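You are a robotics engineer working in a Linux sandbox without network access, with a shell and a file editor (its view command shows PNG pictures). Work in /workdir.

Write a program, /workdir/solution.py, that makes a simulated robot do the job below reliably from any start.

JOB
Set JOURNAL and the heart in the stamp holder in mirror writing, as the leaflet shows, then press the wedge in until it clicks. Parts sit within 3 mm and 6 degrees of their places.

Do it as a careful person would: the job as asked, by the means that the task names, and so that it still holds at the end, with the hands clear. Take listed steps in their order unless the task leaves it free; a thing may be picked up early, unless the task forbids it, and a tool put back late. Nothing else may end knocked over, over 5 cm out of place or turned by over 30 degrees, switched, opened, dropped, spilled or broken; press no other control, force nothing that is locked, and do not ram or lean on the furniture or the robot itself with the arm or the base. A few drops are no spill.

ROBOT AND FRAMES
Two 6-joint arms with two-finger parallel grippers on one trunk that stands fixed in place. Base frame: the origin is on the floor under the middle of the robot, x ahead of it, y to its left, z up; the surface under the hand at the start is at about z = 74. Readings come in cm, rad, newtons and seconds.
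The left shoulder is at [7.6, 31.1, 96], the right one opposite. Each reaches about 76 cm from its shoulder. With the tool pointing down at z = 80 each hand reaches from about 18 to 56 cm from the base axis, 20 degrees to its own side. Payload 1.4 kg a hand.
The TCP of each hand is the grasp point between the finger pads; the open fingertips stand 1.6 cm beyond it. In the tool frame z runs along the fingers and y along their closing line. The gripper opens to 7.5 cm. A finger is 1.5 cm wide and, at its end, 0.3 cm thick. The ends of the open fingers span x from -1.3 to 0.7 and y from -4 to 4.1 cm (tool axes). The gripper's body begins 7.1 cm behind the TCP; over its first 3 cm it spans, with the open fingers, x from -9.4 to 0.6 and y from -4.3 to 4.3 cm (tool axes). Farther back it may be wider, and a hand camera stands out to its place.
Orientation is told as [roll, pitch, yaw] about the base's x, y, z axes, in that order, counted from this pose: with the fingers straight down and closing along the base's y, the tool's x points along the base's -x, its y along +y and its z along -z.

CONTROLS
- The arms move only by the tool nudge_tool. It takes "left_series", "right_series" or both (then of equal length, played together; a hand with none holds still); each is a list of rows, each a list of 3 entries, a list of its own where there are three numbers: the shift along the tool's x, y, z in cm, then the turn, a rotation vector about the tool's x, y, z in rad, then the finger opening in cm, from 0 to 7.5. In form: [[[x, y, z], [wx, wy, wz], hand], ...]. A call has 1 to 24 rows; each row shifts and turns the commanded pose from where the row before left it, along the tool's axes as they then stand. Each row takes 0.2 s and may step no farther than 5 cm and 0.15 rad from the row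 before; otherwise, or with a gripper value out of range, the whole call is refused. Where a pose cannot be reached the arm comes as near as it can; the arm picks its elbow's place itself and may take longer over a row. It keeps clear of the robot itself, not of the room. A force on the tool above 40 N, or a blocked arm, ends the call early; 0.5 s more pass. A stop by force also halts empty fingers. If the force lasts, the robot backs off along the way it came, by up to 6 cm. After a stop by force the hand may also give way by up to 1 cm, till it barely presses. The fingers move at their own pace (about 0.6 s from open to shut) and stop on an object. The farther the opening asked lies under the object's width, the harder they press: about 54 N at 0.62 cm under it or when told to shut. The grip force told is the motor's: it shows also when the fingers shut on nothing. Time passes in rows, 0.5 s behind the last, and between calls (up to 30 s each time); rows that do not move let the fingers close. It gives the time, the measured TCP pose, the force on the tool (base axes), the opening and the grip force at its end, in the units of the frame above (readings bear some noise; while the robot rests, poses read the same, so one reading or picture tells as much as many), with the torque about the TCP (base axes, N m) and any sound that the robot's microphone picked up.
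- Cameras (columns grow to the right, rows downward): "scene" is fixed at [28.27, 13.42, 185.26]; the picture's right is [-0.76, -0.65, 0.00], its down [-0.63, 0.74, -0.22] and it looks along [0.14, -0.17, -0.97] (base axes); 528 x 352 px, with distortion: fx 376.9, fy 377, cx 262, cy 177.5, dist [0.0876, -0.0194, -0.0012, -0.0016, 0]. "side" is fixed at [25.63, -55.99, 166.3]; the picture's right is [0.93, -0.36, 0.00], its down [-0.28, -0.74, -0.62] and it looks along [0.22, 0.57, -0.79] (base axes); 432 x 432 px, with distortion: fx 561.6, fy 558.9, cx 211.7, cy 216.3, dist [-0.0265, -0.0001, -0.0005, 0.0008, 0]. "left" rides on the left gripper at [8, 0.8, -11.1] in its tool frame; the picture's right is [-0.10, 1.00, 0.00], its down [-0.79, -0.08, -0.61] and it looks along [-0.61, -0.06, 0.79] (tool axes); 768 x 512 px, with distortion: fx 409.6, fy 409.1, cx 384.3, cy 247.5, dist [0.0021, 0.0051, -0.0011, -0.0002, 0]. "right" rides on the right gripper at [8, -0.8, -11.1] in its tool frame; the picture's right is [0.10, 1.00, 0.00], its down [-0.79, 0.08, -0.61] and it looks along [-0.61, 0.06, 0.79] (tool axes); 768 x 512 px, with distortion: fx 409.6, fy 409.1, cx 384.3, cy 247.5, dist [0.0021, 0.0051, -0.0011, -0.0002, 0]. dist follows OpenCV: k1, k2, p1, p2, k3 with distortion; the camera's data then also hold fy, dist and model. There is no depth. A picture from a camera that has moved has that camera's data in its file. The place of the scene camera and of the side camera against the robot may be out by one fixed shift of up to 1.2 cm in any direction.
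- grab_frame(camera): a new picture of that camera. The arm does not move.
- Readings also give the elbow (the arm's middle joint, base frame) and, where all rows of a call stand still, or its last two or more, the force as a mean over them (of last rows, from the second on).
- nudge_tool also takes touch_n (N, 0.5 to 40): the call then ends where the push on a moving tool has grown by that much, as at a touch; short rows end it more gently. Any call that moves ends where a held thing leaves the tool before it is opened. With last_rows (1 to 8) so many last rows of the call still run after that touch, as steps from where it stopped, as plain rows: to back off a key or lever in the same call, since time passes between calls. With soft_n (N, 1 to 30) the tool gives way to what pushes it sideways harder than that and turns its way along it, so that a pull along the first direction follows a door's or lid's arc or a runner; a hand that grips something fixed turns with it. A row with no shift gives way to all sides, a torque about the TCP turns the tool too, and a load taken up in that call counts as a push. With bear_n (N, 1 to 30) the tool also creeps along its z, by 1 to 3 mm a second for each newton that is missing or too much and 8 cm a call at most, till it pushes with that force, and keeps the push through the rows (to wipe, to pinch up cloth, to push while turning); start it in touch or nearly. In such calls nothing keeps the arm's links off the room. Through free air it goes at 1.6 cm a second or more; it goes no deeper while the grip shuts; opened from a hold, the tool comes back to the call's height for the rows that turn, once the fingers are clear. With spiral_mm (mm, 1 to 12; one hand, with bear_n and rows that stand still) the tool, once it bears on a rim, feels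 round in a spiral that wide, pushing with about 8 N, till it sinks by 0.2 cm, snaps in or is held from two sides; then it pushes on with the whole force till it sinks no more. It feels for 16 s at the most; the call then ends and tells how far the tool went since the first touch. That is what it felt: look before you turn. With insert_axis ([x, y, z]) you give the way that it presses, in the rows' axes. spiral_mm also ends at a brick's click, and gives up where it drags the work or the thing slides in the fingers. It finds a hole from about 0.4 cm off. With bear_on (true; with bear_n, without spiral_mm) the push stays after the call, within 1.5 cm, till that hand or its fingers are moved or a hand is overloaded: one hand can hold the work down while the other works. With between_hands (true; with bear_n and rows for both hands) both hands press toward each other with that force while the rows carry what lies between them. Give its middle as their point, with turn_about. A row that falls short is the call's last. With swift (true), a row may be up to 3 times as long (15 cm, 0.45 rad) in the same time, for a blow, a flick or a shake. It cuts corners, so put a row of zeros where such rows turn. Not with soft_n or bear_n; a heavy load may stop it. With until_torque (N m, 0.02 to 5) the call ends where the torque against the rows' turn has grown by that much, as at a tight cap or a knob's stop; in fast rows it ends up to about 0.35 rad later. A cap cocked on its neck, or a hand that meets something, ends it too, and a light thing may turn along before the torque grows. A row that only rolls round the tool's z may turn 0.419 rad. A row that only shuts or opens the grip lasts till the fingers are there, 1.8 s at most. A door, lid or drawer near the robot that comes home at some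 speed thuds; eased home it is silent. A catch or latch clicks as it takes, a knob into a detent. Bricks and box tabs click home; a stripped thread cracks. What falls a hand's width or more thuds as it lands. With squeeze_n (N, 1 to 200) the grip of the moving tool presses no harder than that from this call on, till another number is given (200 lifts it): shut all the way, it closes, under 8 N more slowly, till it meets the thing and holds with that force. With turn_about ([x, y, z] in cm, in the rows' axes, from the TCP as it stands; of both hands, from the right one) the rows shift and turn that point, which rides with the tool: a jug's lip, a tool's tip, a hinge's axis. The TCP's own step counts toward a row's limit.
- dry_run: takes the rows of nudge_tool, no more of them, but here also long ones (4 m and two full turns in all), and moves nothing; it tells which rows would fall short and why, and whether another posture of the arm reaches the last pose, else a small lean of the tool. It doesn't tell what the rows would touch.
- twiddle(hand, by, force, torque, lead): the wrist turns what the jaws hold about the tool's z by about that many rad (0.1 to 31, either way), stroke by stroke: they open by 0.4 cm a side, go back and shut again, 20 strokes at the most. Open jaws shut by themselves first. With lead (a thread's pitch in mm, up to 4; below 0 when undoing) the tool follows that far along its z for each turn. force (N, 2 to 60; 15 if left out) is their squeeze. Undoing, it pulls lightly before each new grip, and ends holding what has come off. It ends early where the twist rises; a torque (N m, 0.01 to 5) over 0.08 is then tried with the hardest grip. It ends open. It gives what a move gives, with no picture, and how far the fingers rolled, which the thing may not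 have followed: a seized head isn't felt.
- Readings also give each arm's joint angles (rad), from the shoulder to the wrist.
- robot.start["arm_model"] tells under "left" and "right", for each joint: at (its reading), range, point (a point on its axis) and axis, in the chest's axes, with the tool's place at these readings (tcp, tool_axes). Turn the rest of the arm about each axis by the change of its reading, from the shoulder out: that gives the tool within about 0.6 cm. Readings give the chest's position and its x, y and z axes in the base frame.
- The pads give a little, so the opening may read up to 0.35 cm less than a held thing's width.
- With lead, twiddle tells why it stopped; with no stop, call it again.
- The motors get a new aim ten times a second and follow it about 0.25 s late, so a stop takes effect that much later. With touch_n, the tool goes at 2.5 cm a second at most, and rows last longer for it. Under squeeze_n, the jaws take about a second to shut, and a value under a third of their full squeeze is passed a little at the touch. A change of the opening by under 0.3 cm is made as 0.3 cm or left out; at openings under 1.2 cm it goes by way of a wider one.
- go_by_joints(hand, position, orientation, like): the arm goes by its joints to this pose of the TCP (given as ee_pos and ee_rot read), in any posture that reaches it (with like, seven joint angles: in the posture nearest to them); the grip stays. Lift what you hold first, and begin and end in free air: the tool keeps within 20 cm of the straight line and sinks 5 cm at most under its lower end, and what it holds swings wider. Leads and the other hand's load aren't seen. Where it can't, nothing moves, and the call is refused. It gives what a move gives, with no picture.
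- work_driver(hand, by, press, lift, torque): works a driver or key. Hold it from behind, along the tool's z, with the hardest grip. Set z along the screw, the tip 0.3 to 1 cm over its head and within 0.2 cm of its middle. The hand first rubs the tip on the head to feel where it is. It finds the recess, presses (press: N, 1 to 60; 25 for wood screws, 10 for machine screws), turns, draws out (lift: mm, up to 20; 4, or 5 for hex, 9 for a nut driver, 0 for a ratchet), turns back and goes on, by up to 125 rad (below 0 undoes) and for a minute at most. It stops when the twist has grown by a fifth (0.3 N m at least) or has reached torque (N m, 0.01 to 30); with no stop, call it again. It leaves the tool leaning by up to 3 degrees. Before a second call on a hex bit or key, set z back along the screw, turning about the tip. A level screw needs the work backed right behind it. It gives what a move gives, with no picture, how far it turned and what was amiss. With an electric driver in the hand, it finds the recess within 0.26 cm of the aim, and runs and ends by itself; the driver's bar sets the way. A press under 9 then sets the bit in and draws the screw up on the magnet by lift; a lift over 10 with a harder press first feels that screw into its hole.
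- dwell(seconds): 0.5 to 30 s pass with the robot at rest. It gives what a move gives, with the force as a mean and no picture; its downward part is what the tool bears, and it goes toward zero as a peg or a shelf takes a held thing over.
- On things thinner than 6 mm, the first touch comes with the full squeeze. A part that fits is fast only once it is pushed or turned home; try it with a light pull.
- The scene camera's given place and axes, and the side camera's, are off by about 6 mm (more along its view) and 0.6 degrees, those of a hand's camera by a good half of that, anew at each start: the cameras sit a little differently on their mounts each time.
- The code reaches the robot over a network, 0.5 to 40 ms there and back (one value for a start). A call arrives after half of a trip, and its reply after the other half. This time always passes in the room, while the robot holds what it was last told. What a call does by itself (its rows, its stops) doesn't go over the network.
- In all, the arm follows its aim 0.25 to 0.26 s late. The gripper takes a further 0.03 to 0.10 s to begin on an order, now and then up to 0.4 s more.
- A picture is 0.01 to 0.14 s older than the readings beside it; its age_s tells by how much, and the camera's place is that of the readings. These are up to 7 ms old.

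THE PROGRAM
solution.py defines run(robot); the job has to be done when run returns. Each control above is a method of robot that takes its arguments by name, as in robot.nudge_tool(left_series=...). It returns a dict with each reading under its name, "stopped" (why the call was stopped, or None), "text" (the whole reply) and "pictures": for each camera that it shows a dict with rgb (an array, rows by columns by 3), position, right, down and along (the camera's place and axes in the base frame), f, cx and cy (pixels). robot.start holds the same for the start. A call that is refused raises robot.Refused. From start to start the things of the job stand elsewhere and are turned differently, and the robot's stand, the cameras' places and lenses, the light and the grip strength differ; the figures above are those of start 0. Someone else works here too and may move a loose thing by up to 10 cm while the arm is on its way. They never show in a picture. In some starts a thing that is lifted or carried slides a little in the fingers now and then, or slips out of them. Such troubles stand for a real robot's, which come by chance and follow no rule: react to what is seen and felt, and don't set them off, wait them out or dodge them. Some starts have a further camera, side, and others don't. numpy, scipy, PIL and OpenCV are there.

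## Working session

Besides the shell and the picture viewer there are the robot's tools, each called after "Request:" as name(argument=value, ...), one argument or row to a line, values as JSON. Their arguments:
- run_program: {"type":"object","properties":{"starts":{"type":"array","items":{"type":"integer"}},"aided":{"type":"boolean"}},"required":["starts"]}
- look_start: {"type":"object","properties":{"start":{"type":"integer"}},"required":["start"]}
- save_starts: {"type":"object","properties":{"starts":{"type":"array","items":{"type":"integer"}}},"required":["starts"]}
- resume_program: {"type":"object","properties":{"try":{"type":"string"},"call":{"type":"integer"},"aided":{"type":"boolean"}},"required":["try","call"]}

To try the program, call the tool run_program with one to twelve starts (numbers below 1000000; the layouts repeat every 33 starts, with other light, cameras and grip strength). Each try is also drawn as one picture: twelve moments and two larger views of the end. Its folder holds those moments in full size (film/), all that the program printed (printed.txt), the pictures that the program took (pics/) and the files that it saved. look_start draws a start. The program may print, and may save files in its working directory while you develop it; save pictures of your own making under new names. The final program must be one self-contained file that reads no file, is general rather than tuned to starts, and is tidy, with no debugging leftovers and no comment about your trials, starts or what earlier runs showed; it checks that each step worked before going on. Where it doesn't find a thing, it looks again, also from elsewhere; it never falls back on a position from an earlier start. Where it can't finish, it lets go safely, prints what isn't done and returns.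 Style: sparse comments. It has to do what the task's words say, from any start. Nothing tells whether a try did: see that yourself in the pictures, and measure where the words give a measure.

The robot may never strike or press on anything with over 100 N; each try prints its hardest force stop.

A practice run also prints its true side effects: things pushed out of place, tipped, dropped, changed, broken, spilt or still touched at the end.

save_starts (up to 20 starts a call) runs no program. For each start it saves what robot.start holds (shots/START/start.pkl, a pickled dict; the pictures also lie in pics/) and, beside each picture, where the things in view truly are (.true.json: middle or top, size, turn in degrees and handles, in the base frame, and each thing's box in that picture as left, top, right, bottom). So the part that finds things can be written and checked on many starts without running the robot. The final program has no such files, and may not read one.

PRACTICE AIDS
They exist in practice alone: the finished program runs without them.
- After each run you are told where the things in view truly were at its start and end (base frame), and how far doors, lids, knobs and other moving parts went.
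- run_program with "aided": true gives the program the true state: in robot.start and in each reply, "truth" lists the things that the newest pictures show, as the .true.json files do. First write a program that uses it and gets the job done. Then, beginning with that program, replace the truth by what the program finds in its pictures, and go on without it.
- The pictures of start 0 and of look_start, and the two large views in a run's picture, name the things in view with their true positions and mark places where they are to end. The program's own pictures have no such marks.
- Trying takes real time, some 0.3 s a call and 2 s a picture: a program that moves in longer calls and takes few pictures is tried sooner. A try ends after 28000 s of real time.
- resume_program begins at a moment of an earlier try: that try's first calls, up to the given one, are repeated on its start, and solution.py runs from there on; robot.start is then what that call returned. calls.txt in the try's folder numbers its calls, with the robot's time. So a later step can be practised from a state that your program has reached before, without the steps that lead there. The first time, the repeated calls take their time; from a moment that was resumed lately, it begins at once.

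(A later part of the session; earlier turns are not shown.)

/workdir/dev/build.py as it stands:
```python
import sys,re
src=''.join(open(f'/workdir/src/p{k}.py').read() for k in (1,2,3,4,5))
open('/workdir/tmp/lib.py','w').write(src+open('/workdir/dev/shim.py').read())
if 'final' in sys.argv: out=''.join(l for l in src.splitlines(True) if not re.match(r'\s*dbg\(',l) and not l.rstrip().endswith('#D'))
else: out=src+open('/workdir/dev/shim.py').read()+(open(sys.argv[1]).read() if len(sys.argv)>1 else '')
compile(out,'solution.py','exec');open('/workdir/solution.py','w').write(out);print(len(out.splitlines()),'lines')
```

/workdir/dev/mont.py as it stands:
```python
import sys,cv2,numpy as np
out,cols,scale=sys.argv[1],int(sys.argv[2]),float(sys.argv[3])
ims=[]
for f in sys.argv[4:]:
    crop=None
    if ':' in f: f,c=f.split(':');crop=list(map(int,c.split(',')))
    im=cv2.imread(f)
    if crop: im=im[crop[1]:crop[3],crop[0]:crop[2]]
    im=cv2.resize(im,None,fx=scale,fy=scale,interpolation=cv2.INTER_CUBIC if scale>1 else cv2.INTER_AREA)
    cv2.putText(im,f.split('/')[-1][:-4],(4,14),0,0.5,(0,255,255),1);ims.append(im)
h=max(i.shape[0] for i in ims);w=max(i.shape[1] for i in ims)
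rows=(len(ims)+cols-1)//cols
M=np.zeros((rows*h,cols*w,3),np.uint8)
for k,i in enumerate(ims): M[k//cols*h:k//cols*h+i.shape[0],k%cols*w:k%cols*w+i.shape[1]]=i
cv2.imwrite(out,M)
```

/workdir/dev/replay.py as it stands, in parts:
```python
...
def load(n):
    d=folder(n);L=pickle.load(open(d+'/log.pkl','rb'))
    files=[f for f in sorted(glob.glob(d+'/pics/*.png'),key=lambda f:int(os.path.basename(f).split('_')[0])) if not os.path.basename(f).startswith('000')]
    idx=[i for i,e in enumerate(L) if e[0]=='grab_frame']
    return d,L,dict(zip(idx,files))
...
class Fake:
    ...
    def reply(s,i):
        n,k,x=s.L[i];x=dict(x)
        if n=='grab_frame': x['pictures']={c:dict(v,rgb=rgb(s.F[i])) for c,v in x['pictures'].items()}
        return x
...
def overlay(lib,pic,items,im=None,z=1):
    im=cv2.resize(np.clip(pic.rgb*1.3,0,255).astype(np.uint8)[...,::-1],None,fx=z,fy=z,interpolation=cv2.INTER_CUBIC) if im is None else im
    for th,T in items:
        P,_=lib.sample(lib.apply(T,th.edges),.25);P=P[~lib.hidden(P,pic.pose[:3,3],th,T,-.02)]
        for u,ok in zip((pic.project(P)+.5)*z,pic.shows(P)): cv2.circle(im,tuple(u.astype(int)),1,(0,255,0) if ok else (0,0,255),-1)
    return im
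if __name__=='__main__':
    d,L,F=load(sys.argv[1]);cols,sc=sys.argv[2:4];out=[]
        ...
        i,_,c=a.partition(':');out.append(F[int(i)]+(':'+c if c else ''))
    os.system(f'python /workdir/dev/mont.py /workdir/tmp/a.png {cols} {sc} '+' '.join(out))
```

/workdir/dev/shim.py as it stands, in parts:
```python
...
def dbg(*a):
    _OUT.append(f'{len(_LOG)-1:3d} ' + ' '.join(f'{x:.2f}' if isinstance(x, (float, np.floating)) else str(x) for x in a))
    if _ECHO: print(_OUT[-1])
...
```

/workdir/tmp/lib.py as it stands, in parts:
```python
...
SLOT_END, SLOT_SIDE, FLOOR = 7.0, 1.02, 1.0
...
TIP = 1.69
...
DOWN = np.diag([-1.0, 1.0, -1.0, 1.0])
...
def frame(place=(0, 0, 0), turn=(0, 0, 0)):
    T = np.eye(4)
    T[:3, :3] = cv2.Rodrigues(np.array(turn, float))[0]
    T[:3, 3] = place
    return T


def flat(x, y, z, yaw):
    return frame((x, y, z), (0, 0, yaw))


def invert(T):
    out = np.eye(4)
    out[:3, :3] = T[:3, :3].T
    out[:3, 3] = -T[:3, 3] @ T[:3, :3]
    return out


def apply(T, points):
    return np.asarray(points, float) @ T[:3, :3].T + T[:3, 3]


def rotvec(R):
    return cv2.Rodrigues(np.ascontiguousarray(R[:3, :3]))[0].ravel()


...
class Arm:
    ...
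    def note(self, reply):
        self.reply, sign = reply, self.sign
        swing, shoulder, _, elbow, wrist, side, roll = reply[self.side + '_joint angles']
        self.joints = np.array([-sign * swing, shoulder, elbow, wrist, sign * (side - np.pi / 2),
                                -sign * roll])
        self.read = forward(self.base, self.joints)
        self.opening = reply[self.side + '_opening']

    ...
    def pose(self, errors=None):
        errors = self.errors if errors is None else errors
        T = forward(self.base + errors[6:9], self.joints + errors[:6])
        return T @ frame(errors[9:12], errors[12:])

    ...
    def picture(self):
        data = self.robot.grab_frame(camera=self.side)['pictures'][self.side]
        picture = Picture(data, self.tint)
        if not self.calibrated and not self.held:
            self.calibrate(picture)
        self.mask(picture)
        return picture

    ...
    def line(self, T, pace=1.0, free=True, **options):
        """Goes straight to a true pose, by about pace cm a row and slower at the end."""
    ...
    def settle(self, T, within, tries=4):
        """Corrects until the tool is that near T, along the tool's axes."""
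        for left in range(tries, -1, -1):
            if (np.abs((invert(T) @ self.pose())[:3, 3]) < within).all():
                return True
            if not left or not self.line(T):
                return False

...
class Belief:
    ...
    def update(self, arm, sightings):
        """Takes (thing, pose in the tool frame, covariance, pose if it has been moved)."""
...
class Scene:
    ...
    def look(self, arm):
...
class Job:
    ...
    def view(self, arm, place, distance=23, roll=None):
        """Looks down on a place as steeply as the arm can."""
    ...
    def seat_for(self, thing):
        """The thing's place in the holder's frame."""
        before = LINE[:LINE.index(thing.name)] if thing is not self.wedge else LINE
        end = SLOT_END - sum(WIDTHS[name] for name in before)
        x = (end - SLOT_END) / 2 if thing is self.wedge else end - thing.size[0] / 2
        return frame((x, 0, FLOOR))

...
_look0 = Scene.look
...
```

View /workdir/tmp/a.png

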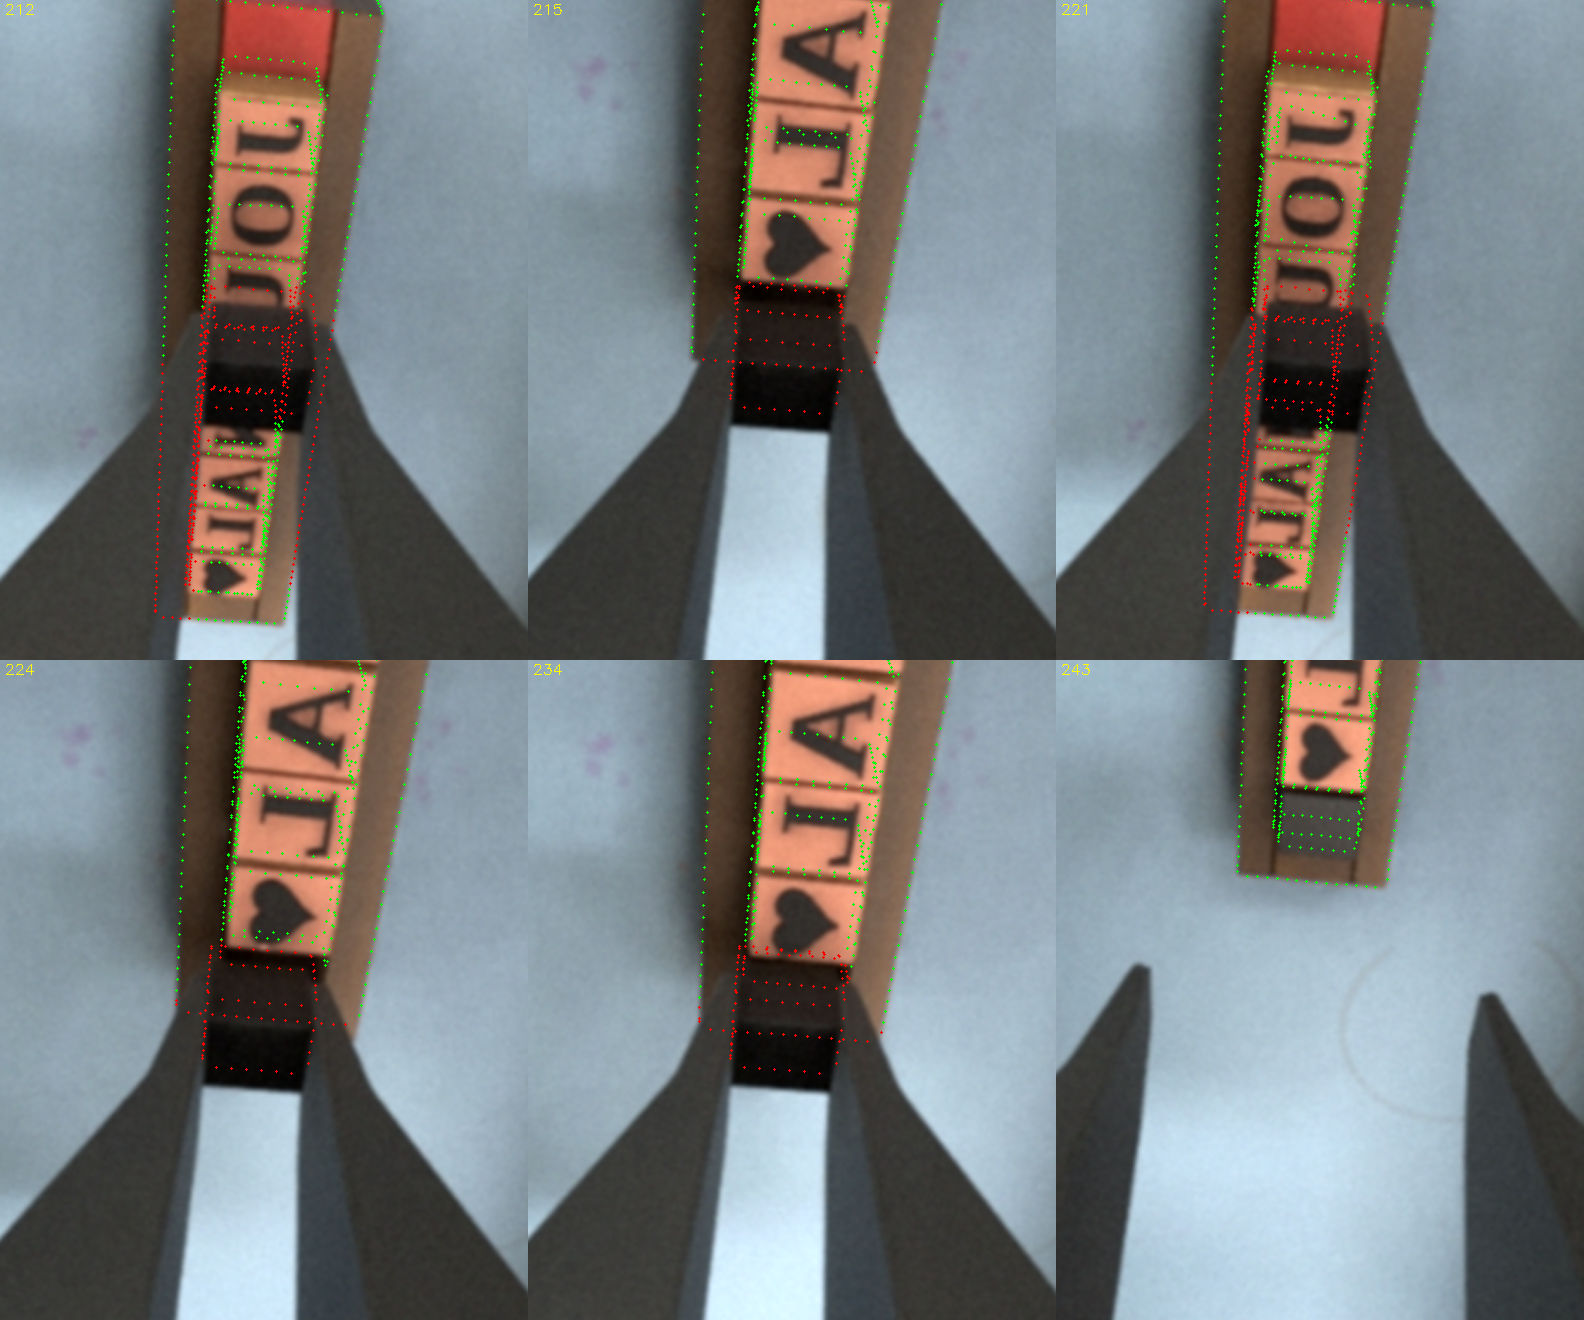

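```bash
cd /workdir; cat >> dev/shim.py <<'EOF'
def restore(robot, folder, idx):
    """A Job in the state just before the picture of call idx."""
    snap = _pk.load(open(folder + '/snap.pkl', 'rb'))[idx]
    job = Job(robot)
    job.scene.clock, job.scene.belief.cover = snap['clock'], snap['cover'].astype(float)
    for n, d in snap['things'].items(): vars(job.things[n]).update(d)
    for arm, d in zip(job.arms, snap['arms']):
        vars(arm).update(d); arm.held = job.things.get(d['held'])
    return job, job.arms[snap['side'] == 'right']
EOF
cat > tmp/x.py <<'EOF'

def _run(robot):
    job, arm = restore(robot, '/workdir/runs/013_start8', 246)
    job.scene.look(arm)
    seat = job.holder.pose @ job.seat_for(job.wedge)
    def tool(z): return seat @ flat(-0.1, 0, z + TIP - FLOOR, np.pi / 2) @ DOWN @ frame((-0.06, 0, 0))
    def say(tag):
        T = invert(job.holder.pose) @ arm.pose()
        dbg(tag, apply(T, (0.06, 0, TIP)), rotvec(T @ invert(flat(0,0,0,np.pi/2) @ DOWN)), arm.reply['left_wrist_force'], arm.reply['stopped'], [l for l in arm.reply['text'].split('\n') if not l.startswith(('left', 'right', 'chest'))])
    arm.line(tool(4.0), 0.5); arm.settle(tool(4.0), 0.06); say('over')
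    arm.line(tool(3.3), 0.3, False); say('touch'); arm.picture()
    for f in (10, 20, 30):
        arm.note(robot.nudge_tool(left_series=[[[0, 0, 0], [0, 0, 0], 0]] * 12, bear_n=f, bear_on=True)); say(f'bear {f}'); arm.picture()
    for k in range(8):
        arm.note(robot.nudge_tool(left_series=[[[0, 0, 0.2], [0, 0, 0], 0]] * 2)); say('more')
        if arm.reply['stopped'] or 'click' in arm.reply['text']: break
    arm.picture()
    arm.command = arm.read
    arm.line(tool(7), 1.0); say('up')
    job.view(arm, job.holder.pose[:3, 3], 20)
EOF
python dev/build.py tmp/x.py; sed -n '244,248p' runs/013_start8/calls.txt | cut -c1-100
```

```text
1504 lines
244 343.2 s nudge_tool
245 347.2 s nudge_tool
246 347.2 s grab_frame
247 348.8 s nudge_tool
248 349.5 s nudge_tool
```

Request:
resume_program(
  try="013_start8",
  call=245,
)

```text
start 8: the program ran to its end; ended at 369 s after 22 calls; force stops 1, the hardest at 40 N; side effects: none; picture: runs/014_start8/film.png
truly, at the start (base frame, cm): stamp holder middle [51.2, 0.3, 75.0], turned -165.0 degrees; letter j block middle [50.6, 14.1, 75.6], turned -89.0 degrees; letter o block middle [44.6, 14.0, 75.6], turned -89.0 degrees; letter u block middle [38.5, -11.0, 75.6], turned -99.0 degrees; letter r block middle [44.4, -11.9, 75.6], turned -99.0 degrees; letter n block middle [44.4, 19.5, 75.6], turned -89.0 degrees; letter a block middle [50.3, 25.1, 75.6], turned -89.0 degrees; letter l block middle [44.3, 25.0, 75.6], turned -89.0 degrees; heart block middle [37.6, -16.4, 75.6], turned -99.0 degrees; locking wedge middle [36.7, -21.8, 75.5], turned -99.0 degrees; white type tray middle [40.5, -16.9, 74.4], turned -99.0 degrees; grey type tray middle [47.4, 19.5, 74.4], turned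 -89.0 degrees; letter s block middle [43.5, -17.4, 75.6], turned -99.0 degrees; letter e block middle [50.4, 19.6, 75.6], turned -89.0 degrees; letter t block middle [42.6, -22.8, 75.6], turned -99.0 degrees
truly, at the end (base frame, cm): stamp holder middle [27.3, -1.4, 75.0], turned -90.0 degrees; letter j block middle [27.3, -7.8, 76.2], turned -90.0 degrees; letter o block middle [27.3, -6.3, 76.2], turned -90.0 degrees; letter u block middle [27.3, -4.7, 76.2], turned -90.0 degrees; letter r block middle [27.3, -3.0, 76.2], turned -90.0 degrees; letter n block middle [27.3, -1.4, 76.2], turned -90.0 degrees; letter a block middle [27.3, 0.2, 76.2], turned -91.0 degrees; letter l block middle [27.4, 1.7, 76.2], turned -91.0 degrees; heart block middle [27.3, 3.2, 76.2], turned -90.0 degrees; locking wedge middle [27.4, 4.9, 76.1], turned -90.0 degrees; white type tray middle [40.5, -16.9, 74.4], turned -99.0 degrees; letter s block middle [43.5, -17.4, 75.6], turned -99.0 degrees; letter t block middle [42.6, -22.8, 75.6], turned -99.0 degrees; grey type tray middle [47.4, 19.5, 74.4], turned -89.0 degrees; letter e block middle [50.4, 19.6, 75.6], turned -89.0 degrees
calls 20 real 26
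```

```bash
cd /workdir; d=$(ls -d runs/* | tail -1); echo $d; grep -v -e ends -e rough $d/dbg.txt | cut -c1-330
```

```text
runs/014_start8
  1  look left ho0.8 J@6.45,0.02 O@5.03,0.01 U@3.34,-0.00 R@1.71,0.06 N@0.07,0.04 A@-1.57,0.03 L@-3.08,0.02 heart@-4.60,0.01 w [-0.03  0.01 -0.02]
  3 over [-6.29  0.06  4.01] [ 0. -0. -0.] [1.4, -2.1, -0.6] None ['time_s: 351.1']
  4 touch [-6.35 -0.09  3.49] [-0.  0. -0.] [0.5, -1.0, 3.0] None ['time_s: 352.4']
  6 bear 10 [-6.29 -0.16  3.36] [-0.01  0.   -0.  ] [-0.8, 1.8, 10.9] None ['time_s: 355.4']
  8 bear 20 [-6.19 -0.14  3.2 ] [-0.01 -0.   -0.01] [-1.0, 4.7, 20.8] None ['time_s: 358.5', 'heard: snap']
 10 bear 30 [-6.12 -0.25  3.07] [-0.02 -0.   -0.01] [-0.8, 5.3, 30.3] None ['time_s: 361.5']
 12 more [-6.17 -0.35  2.83] [-0.03  0.   -0.01] [-1.1, 4.1, 31.7] None ['time_s: 362.5']
 13 more [-6.12 -0.35  2.79] [-0.03  0.   -0.01] [-0.9, 6.6, 33.2] None ['time_s: 363.4']
 14 more [-6.07 -0.35  2.74] [-0.03  0.   -0.01] [-2.3, 9.2, 36.9] None ['time_s: 364.4']
 15 more [-6.28 -0.54  3.62] [-0.05  0.   -0.  ] [0.6, 0.8, 1.1] stopped in row 2 (left hand): the force on the tool passed its limit at 40 N (the readings are from after the stop); the commanded pose is now the measured one ['time_s: 365.4', 'stops so far: 1, the hardest at 40 N', 'stopped in row 2 (left hand): the force on the
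 17 up [-6.14  0.13  6.11] [ 0.01 -0.   -0.  ] [3.5, -2.2, -0.8] None ['time_s: 367.1', 'stops so far: 1, the hardest at 40 N']
 19  look left ho0.5 J@6.43,-0.34 O@4.93,-0.35 U@3.30,-0.29 R@1.66,-0.30 N@-0.04,-0.31 A@-1.67,-0.25 L@-3.17,-0.26 w [-0.01  0.    0.03]
```

```bash
cd /workdir; ls runs/014_start8/pics | tail -8; python dev/mont.py tmp/a.png 3 1.3 $(for f in $(ls runs/014_start8/pics/*.png | tail -6 | head -5); do echo $f:234,40,534,300; done) $(ls runs/014_start8/pics/*.png | tail -1):234,0,534,260;  grep -e ends -e rough runs/014_start8/dbg.txt
```

```text
296_left.json
296_left.png
298_left.json
298_left.png
303_left.json
303_left.png
307_left.json
307_left.png
  1    rough 0.61 [0.76 0.78 0.58 0.64 0.55] [-0.03 -0.03  0.18 -0.3   0.5 ]
  1    holder 0.78 220 ends 21 22 True
 19    rough 0.52 [0.48 0.37 0.49 0.3  0.42] [-0.   -0.24 -0.   -0.5   0.73]
 19    holder 0.49 214 ends 22 22 True
```

View /workdir/tmp/a.png

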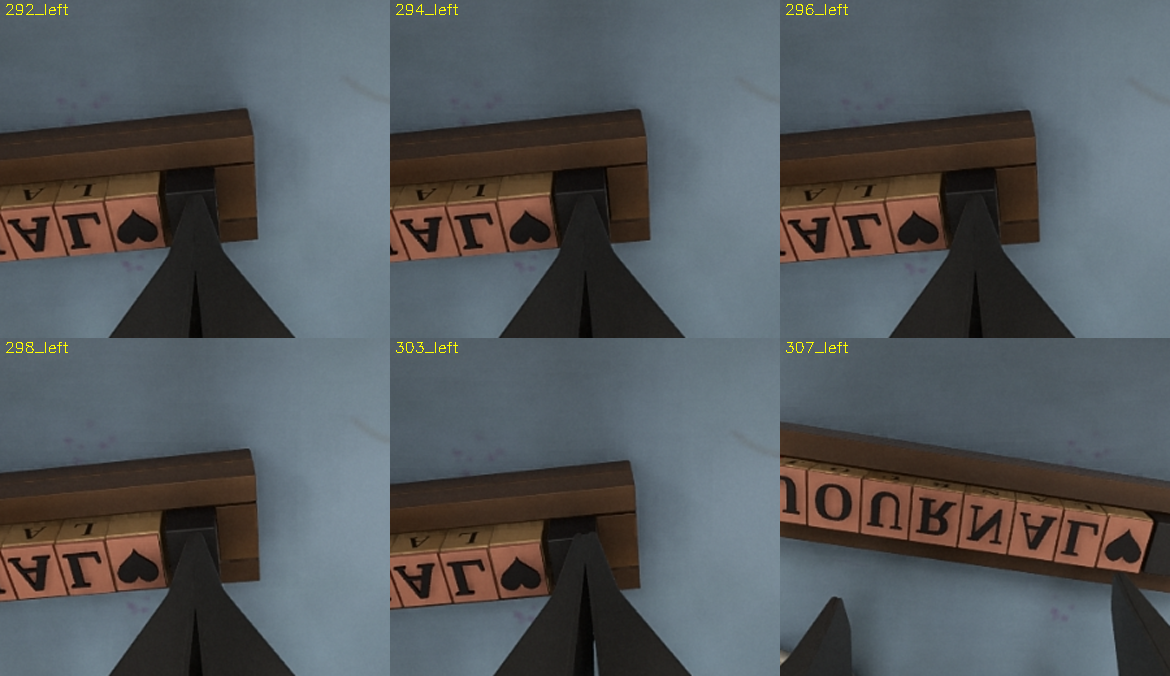

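```bash
cd /workdir; cat > dev/sn.py <<'EOF'
"""python dev/sn.py RUN idx[:x0,y0,x1,y1],... zoom cols : redo recorded looks from their snapshots with the current lib"""
import sys; sys.path[:0]=['/workdir/dev','/workdir/tmp']
from replay import *
import lib,copy
def opened(run):
    F=Fake(run); F.snap=pickle.load(open(F.d+'/snap.pkl','rb')); F.job=lib.Job(F); return F
def redo(F,i):
    job,snap=F.job,F.snap[i]
    job.scene.clock,job.scene.belief.cover=snap['clock'],snap['cover'].astype(float)
    for n,d in snap['things'].items(): vars(job.things[n]).update(copy.deepcopy(d))
    for arm,d in zip(job.arms,snap['arms']): vars(arm).update(copy.deepcopy(d)); arm.held=job.things.get(d['held'])
    arm=job.arms[snap['side']=='right']; F.i=i-1; del lib._OUT[:]
    return arm,lib._look0(job.scene,arm)
if __name__=='__main__':
    z=float(sys.argv[1]); n=int(sys.argv[2]); ims=[]; Fs={}
    for a in sys.argv[3:]:
        r,i,*c=a.split(':'); F=Fs[r]=Fs.get(r) or opened(r); arm,p=redo(F,int(i))
        print('\n'.join(i+l[3:] for l in lib._OUT))
        items=[(t,t.pose) for t in F.job.things.values() if t.pose is not None and t is not arm.held]
        if arm.held: items.append((arm.held,arm.pose()@lib.invert(arm.grip)))
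        crop=[int(v) for v in c[0].split(',')] if c else (ims and crop or [0,0,768,512])
        im=overlay(lib,p,items,z=z); x0,y0,x1,y1=crop; im=im[int(y0*z):,int(x0*z):][:int((y1-y0)*z),:int((x1-x0)*z)].copy()
        cv2.putText(im,r+':'+i,(4,14),0,.5,(0,255,255)); ims.append(im)
    while len(ims)%n: ims.append(ims[0]*0)
    cv2.imwrite('/workdir/tmp/a.png',np.vstack([np.hstack(ims[i:i+n]) for i in range(0,len(ims),n)]))
EOF
python dev/build.py; python dev/sn.py 6 2 013:206:330,70,430,170 013:212:330,170,430,270
```

```text
1484 lines
206    rough 1.00 [1.   0.97 1.   0.52 1.  ] [ 0.07  0.08  0.09 -0.67  0.1 ]
206    holder 1.00 35 ends 19 19 True
206  look right T0.7 we0.9  w [-0.06  0.02 -0.03]
212   hand wedge 0.30 40 [ 0.3  -0.04  0.   -0.   -0.   -0.  ]
212    rough 0.94 [0.85 0.62 0.55 0.62 0.58] [ 0.1  -0.09  0.34 -0.4   0.54]
212    holder 0.85 112 ends 37 41 True
212  look right ho0.8 J@6.39,0.04 O@4.89,0.04 w [-0.    0.    0.01]
```

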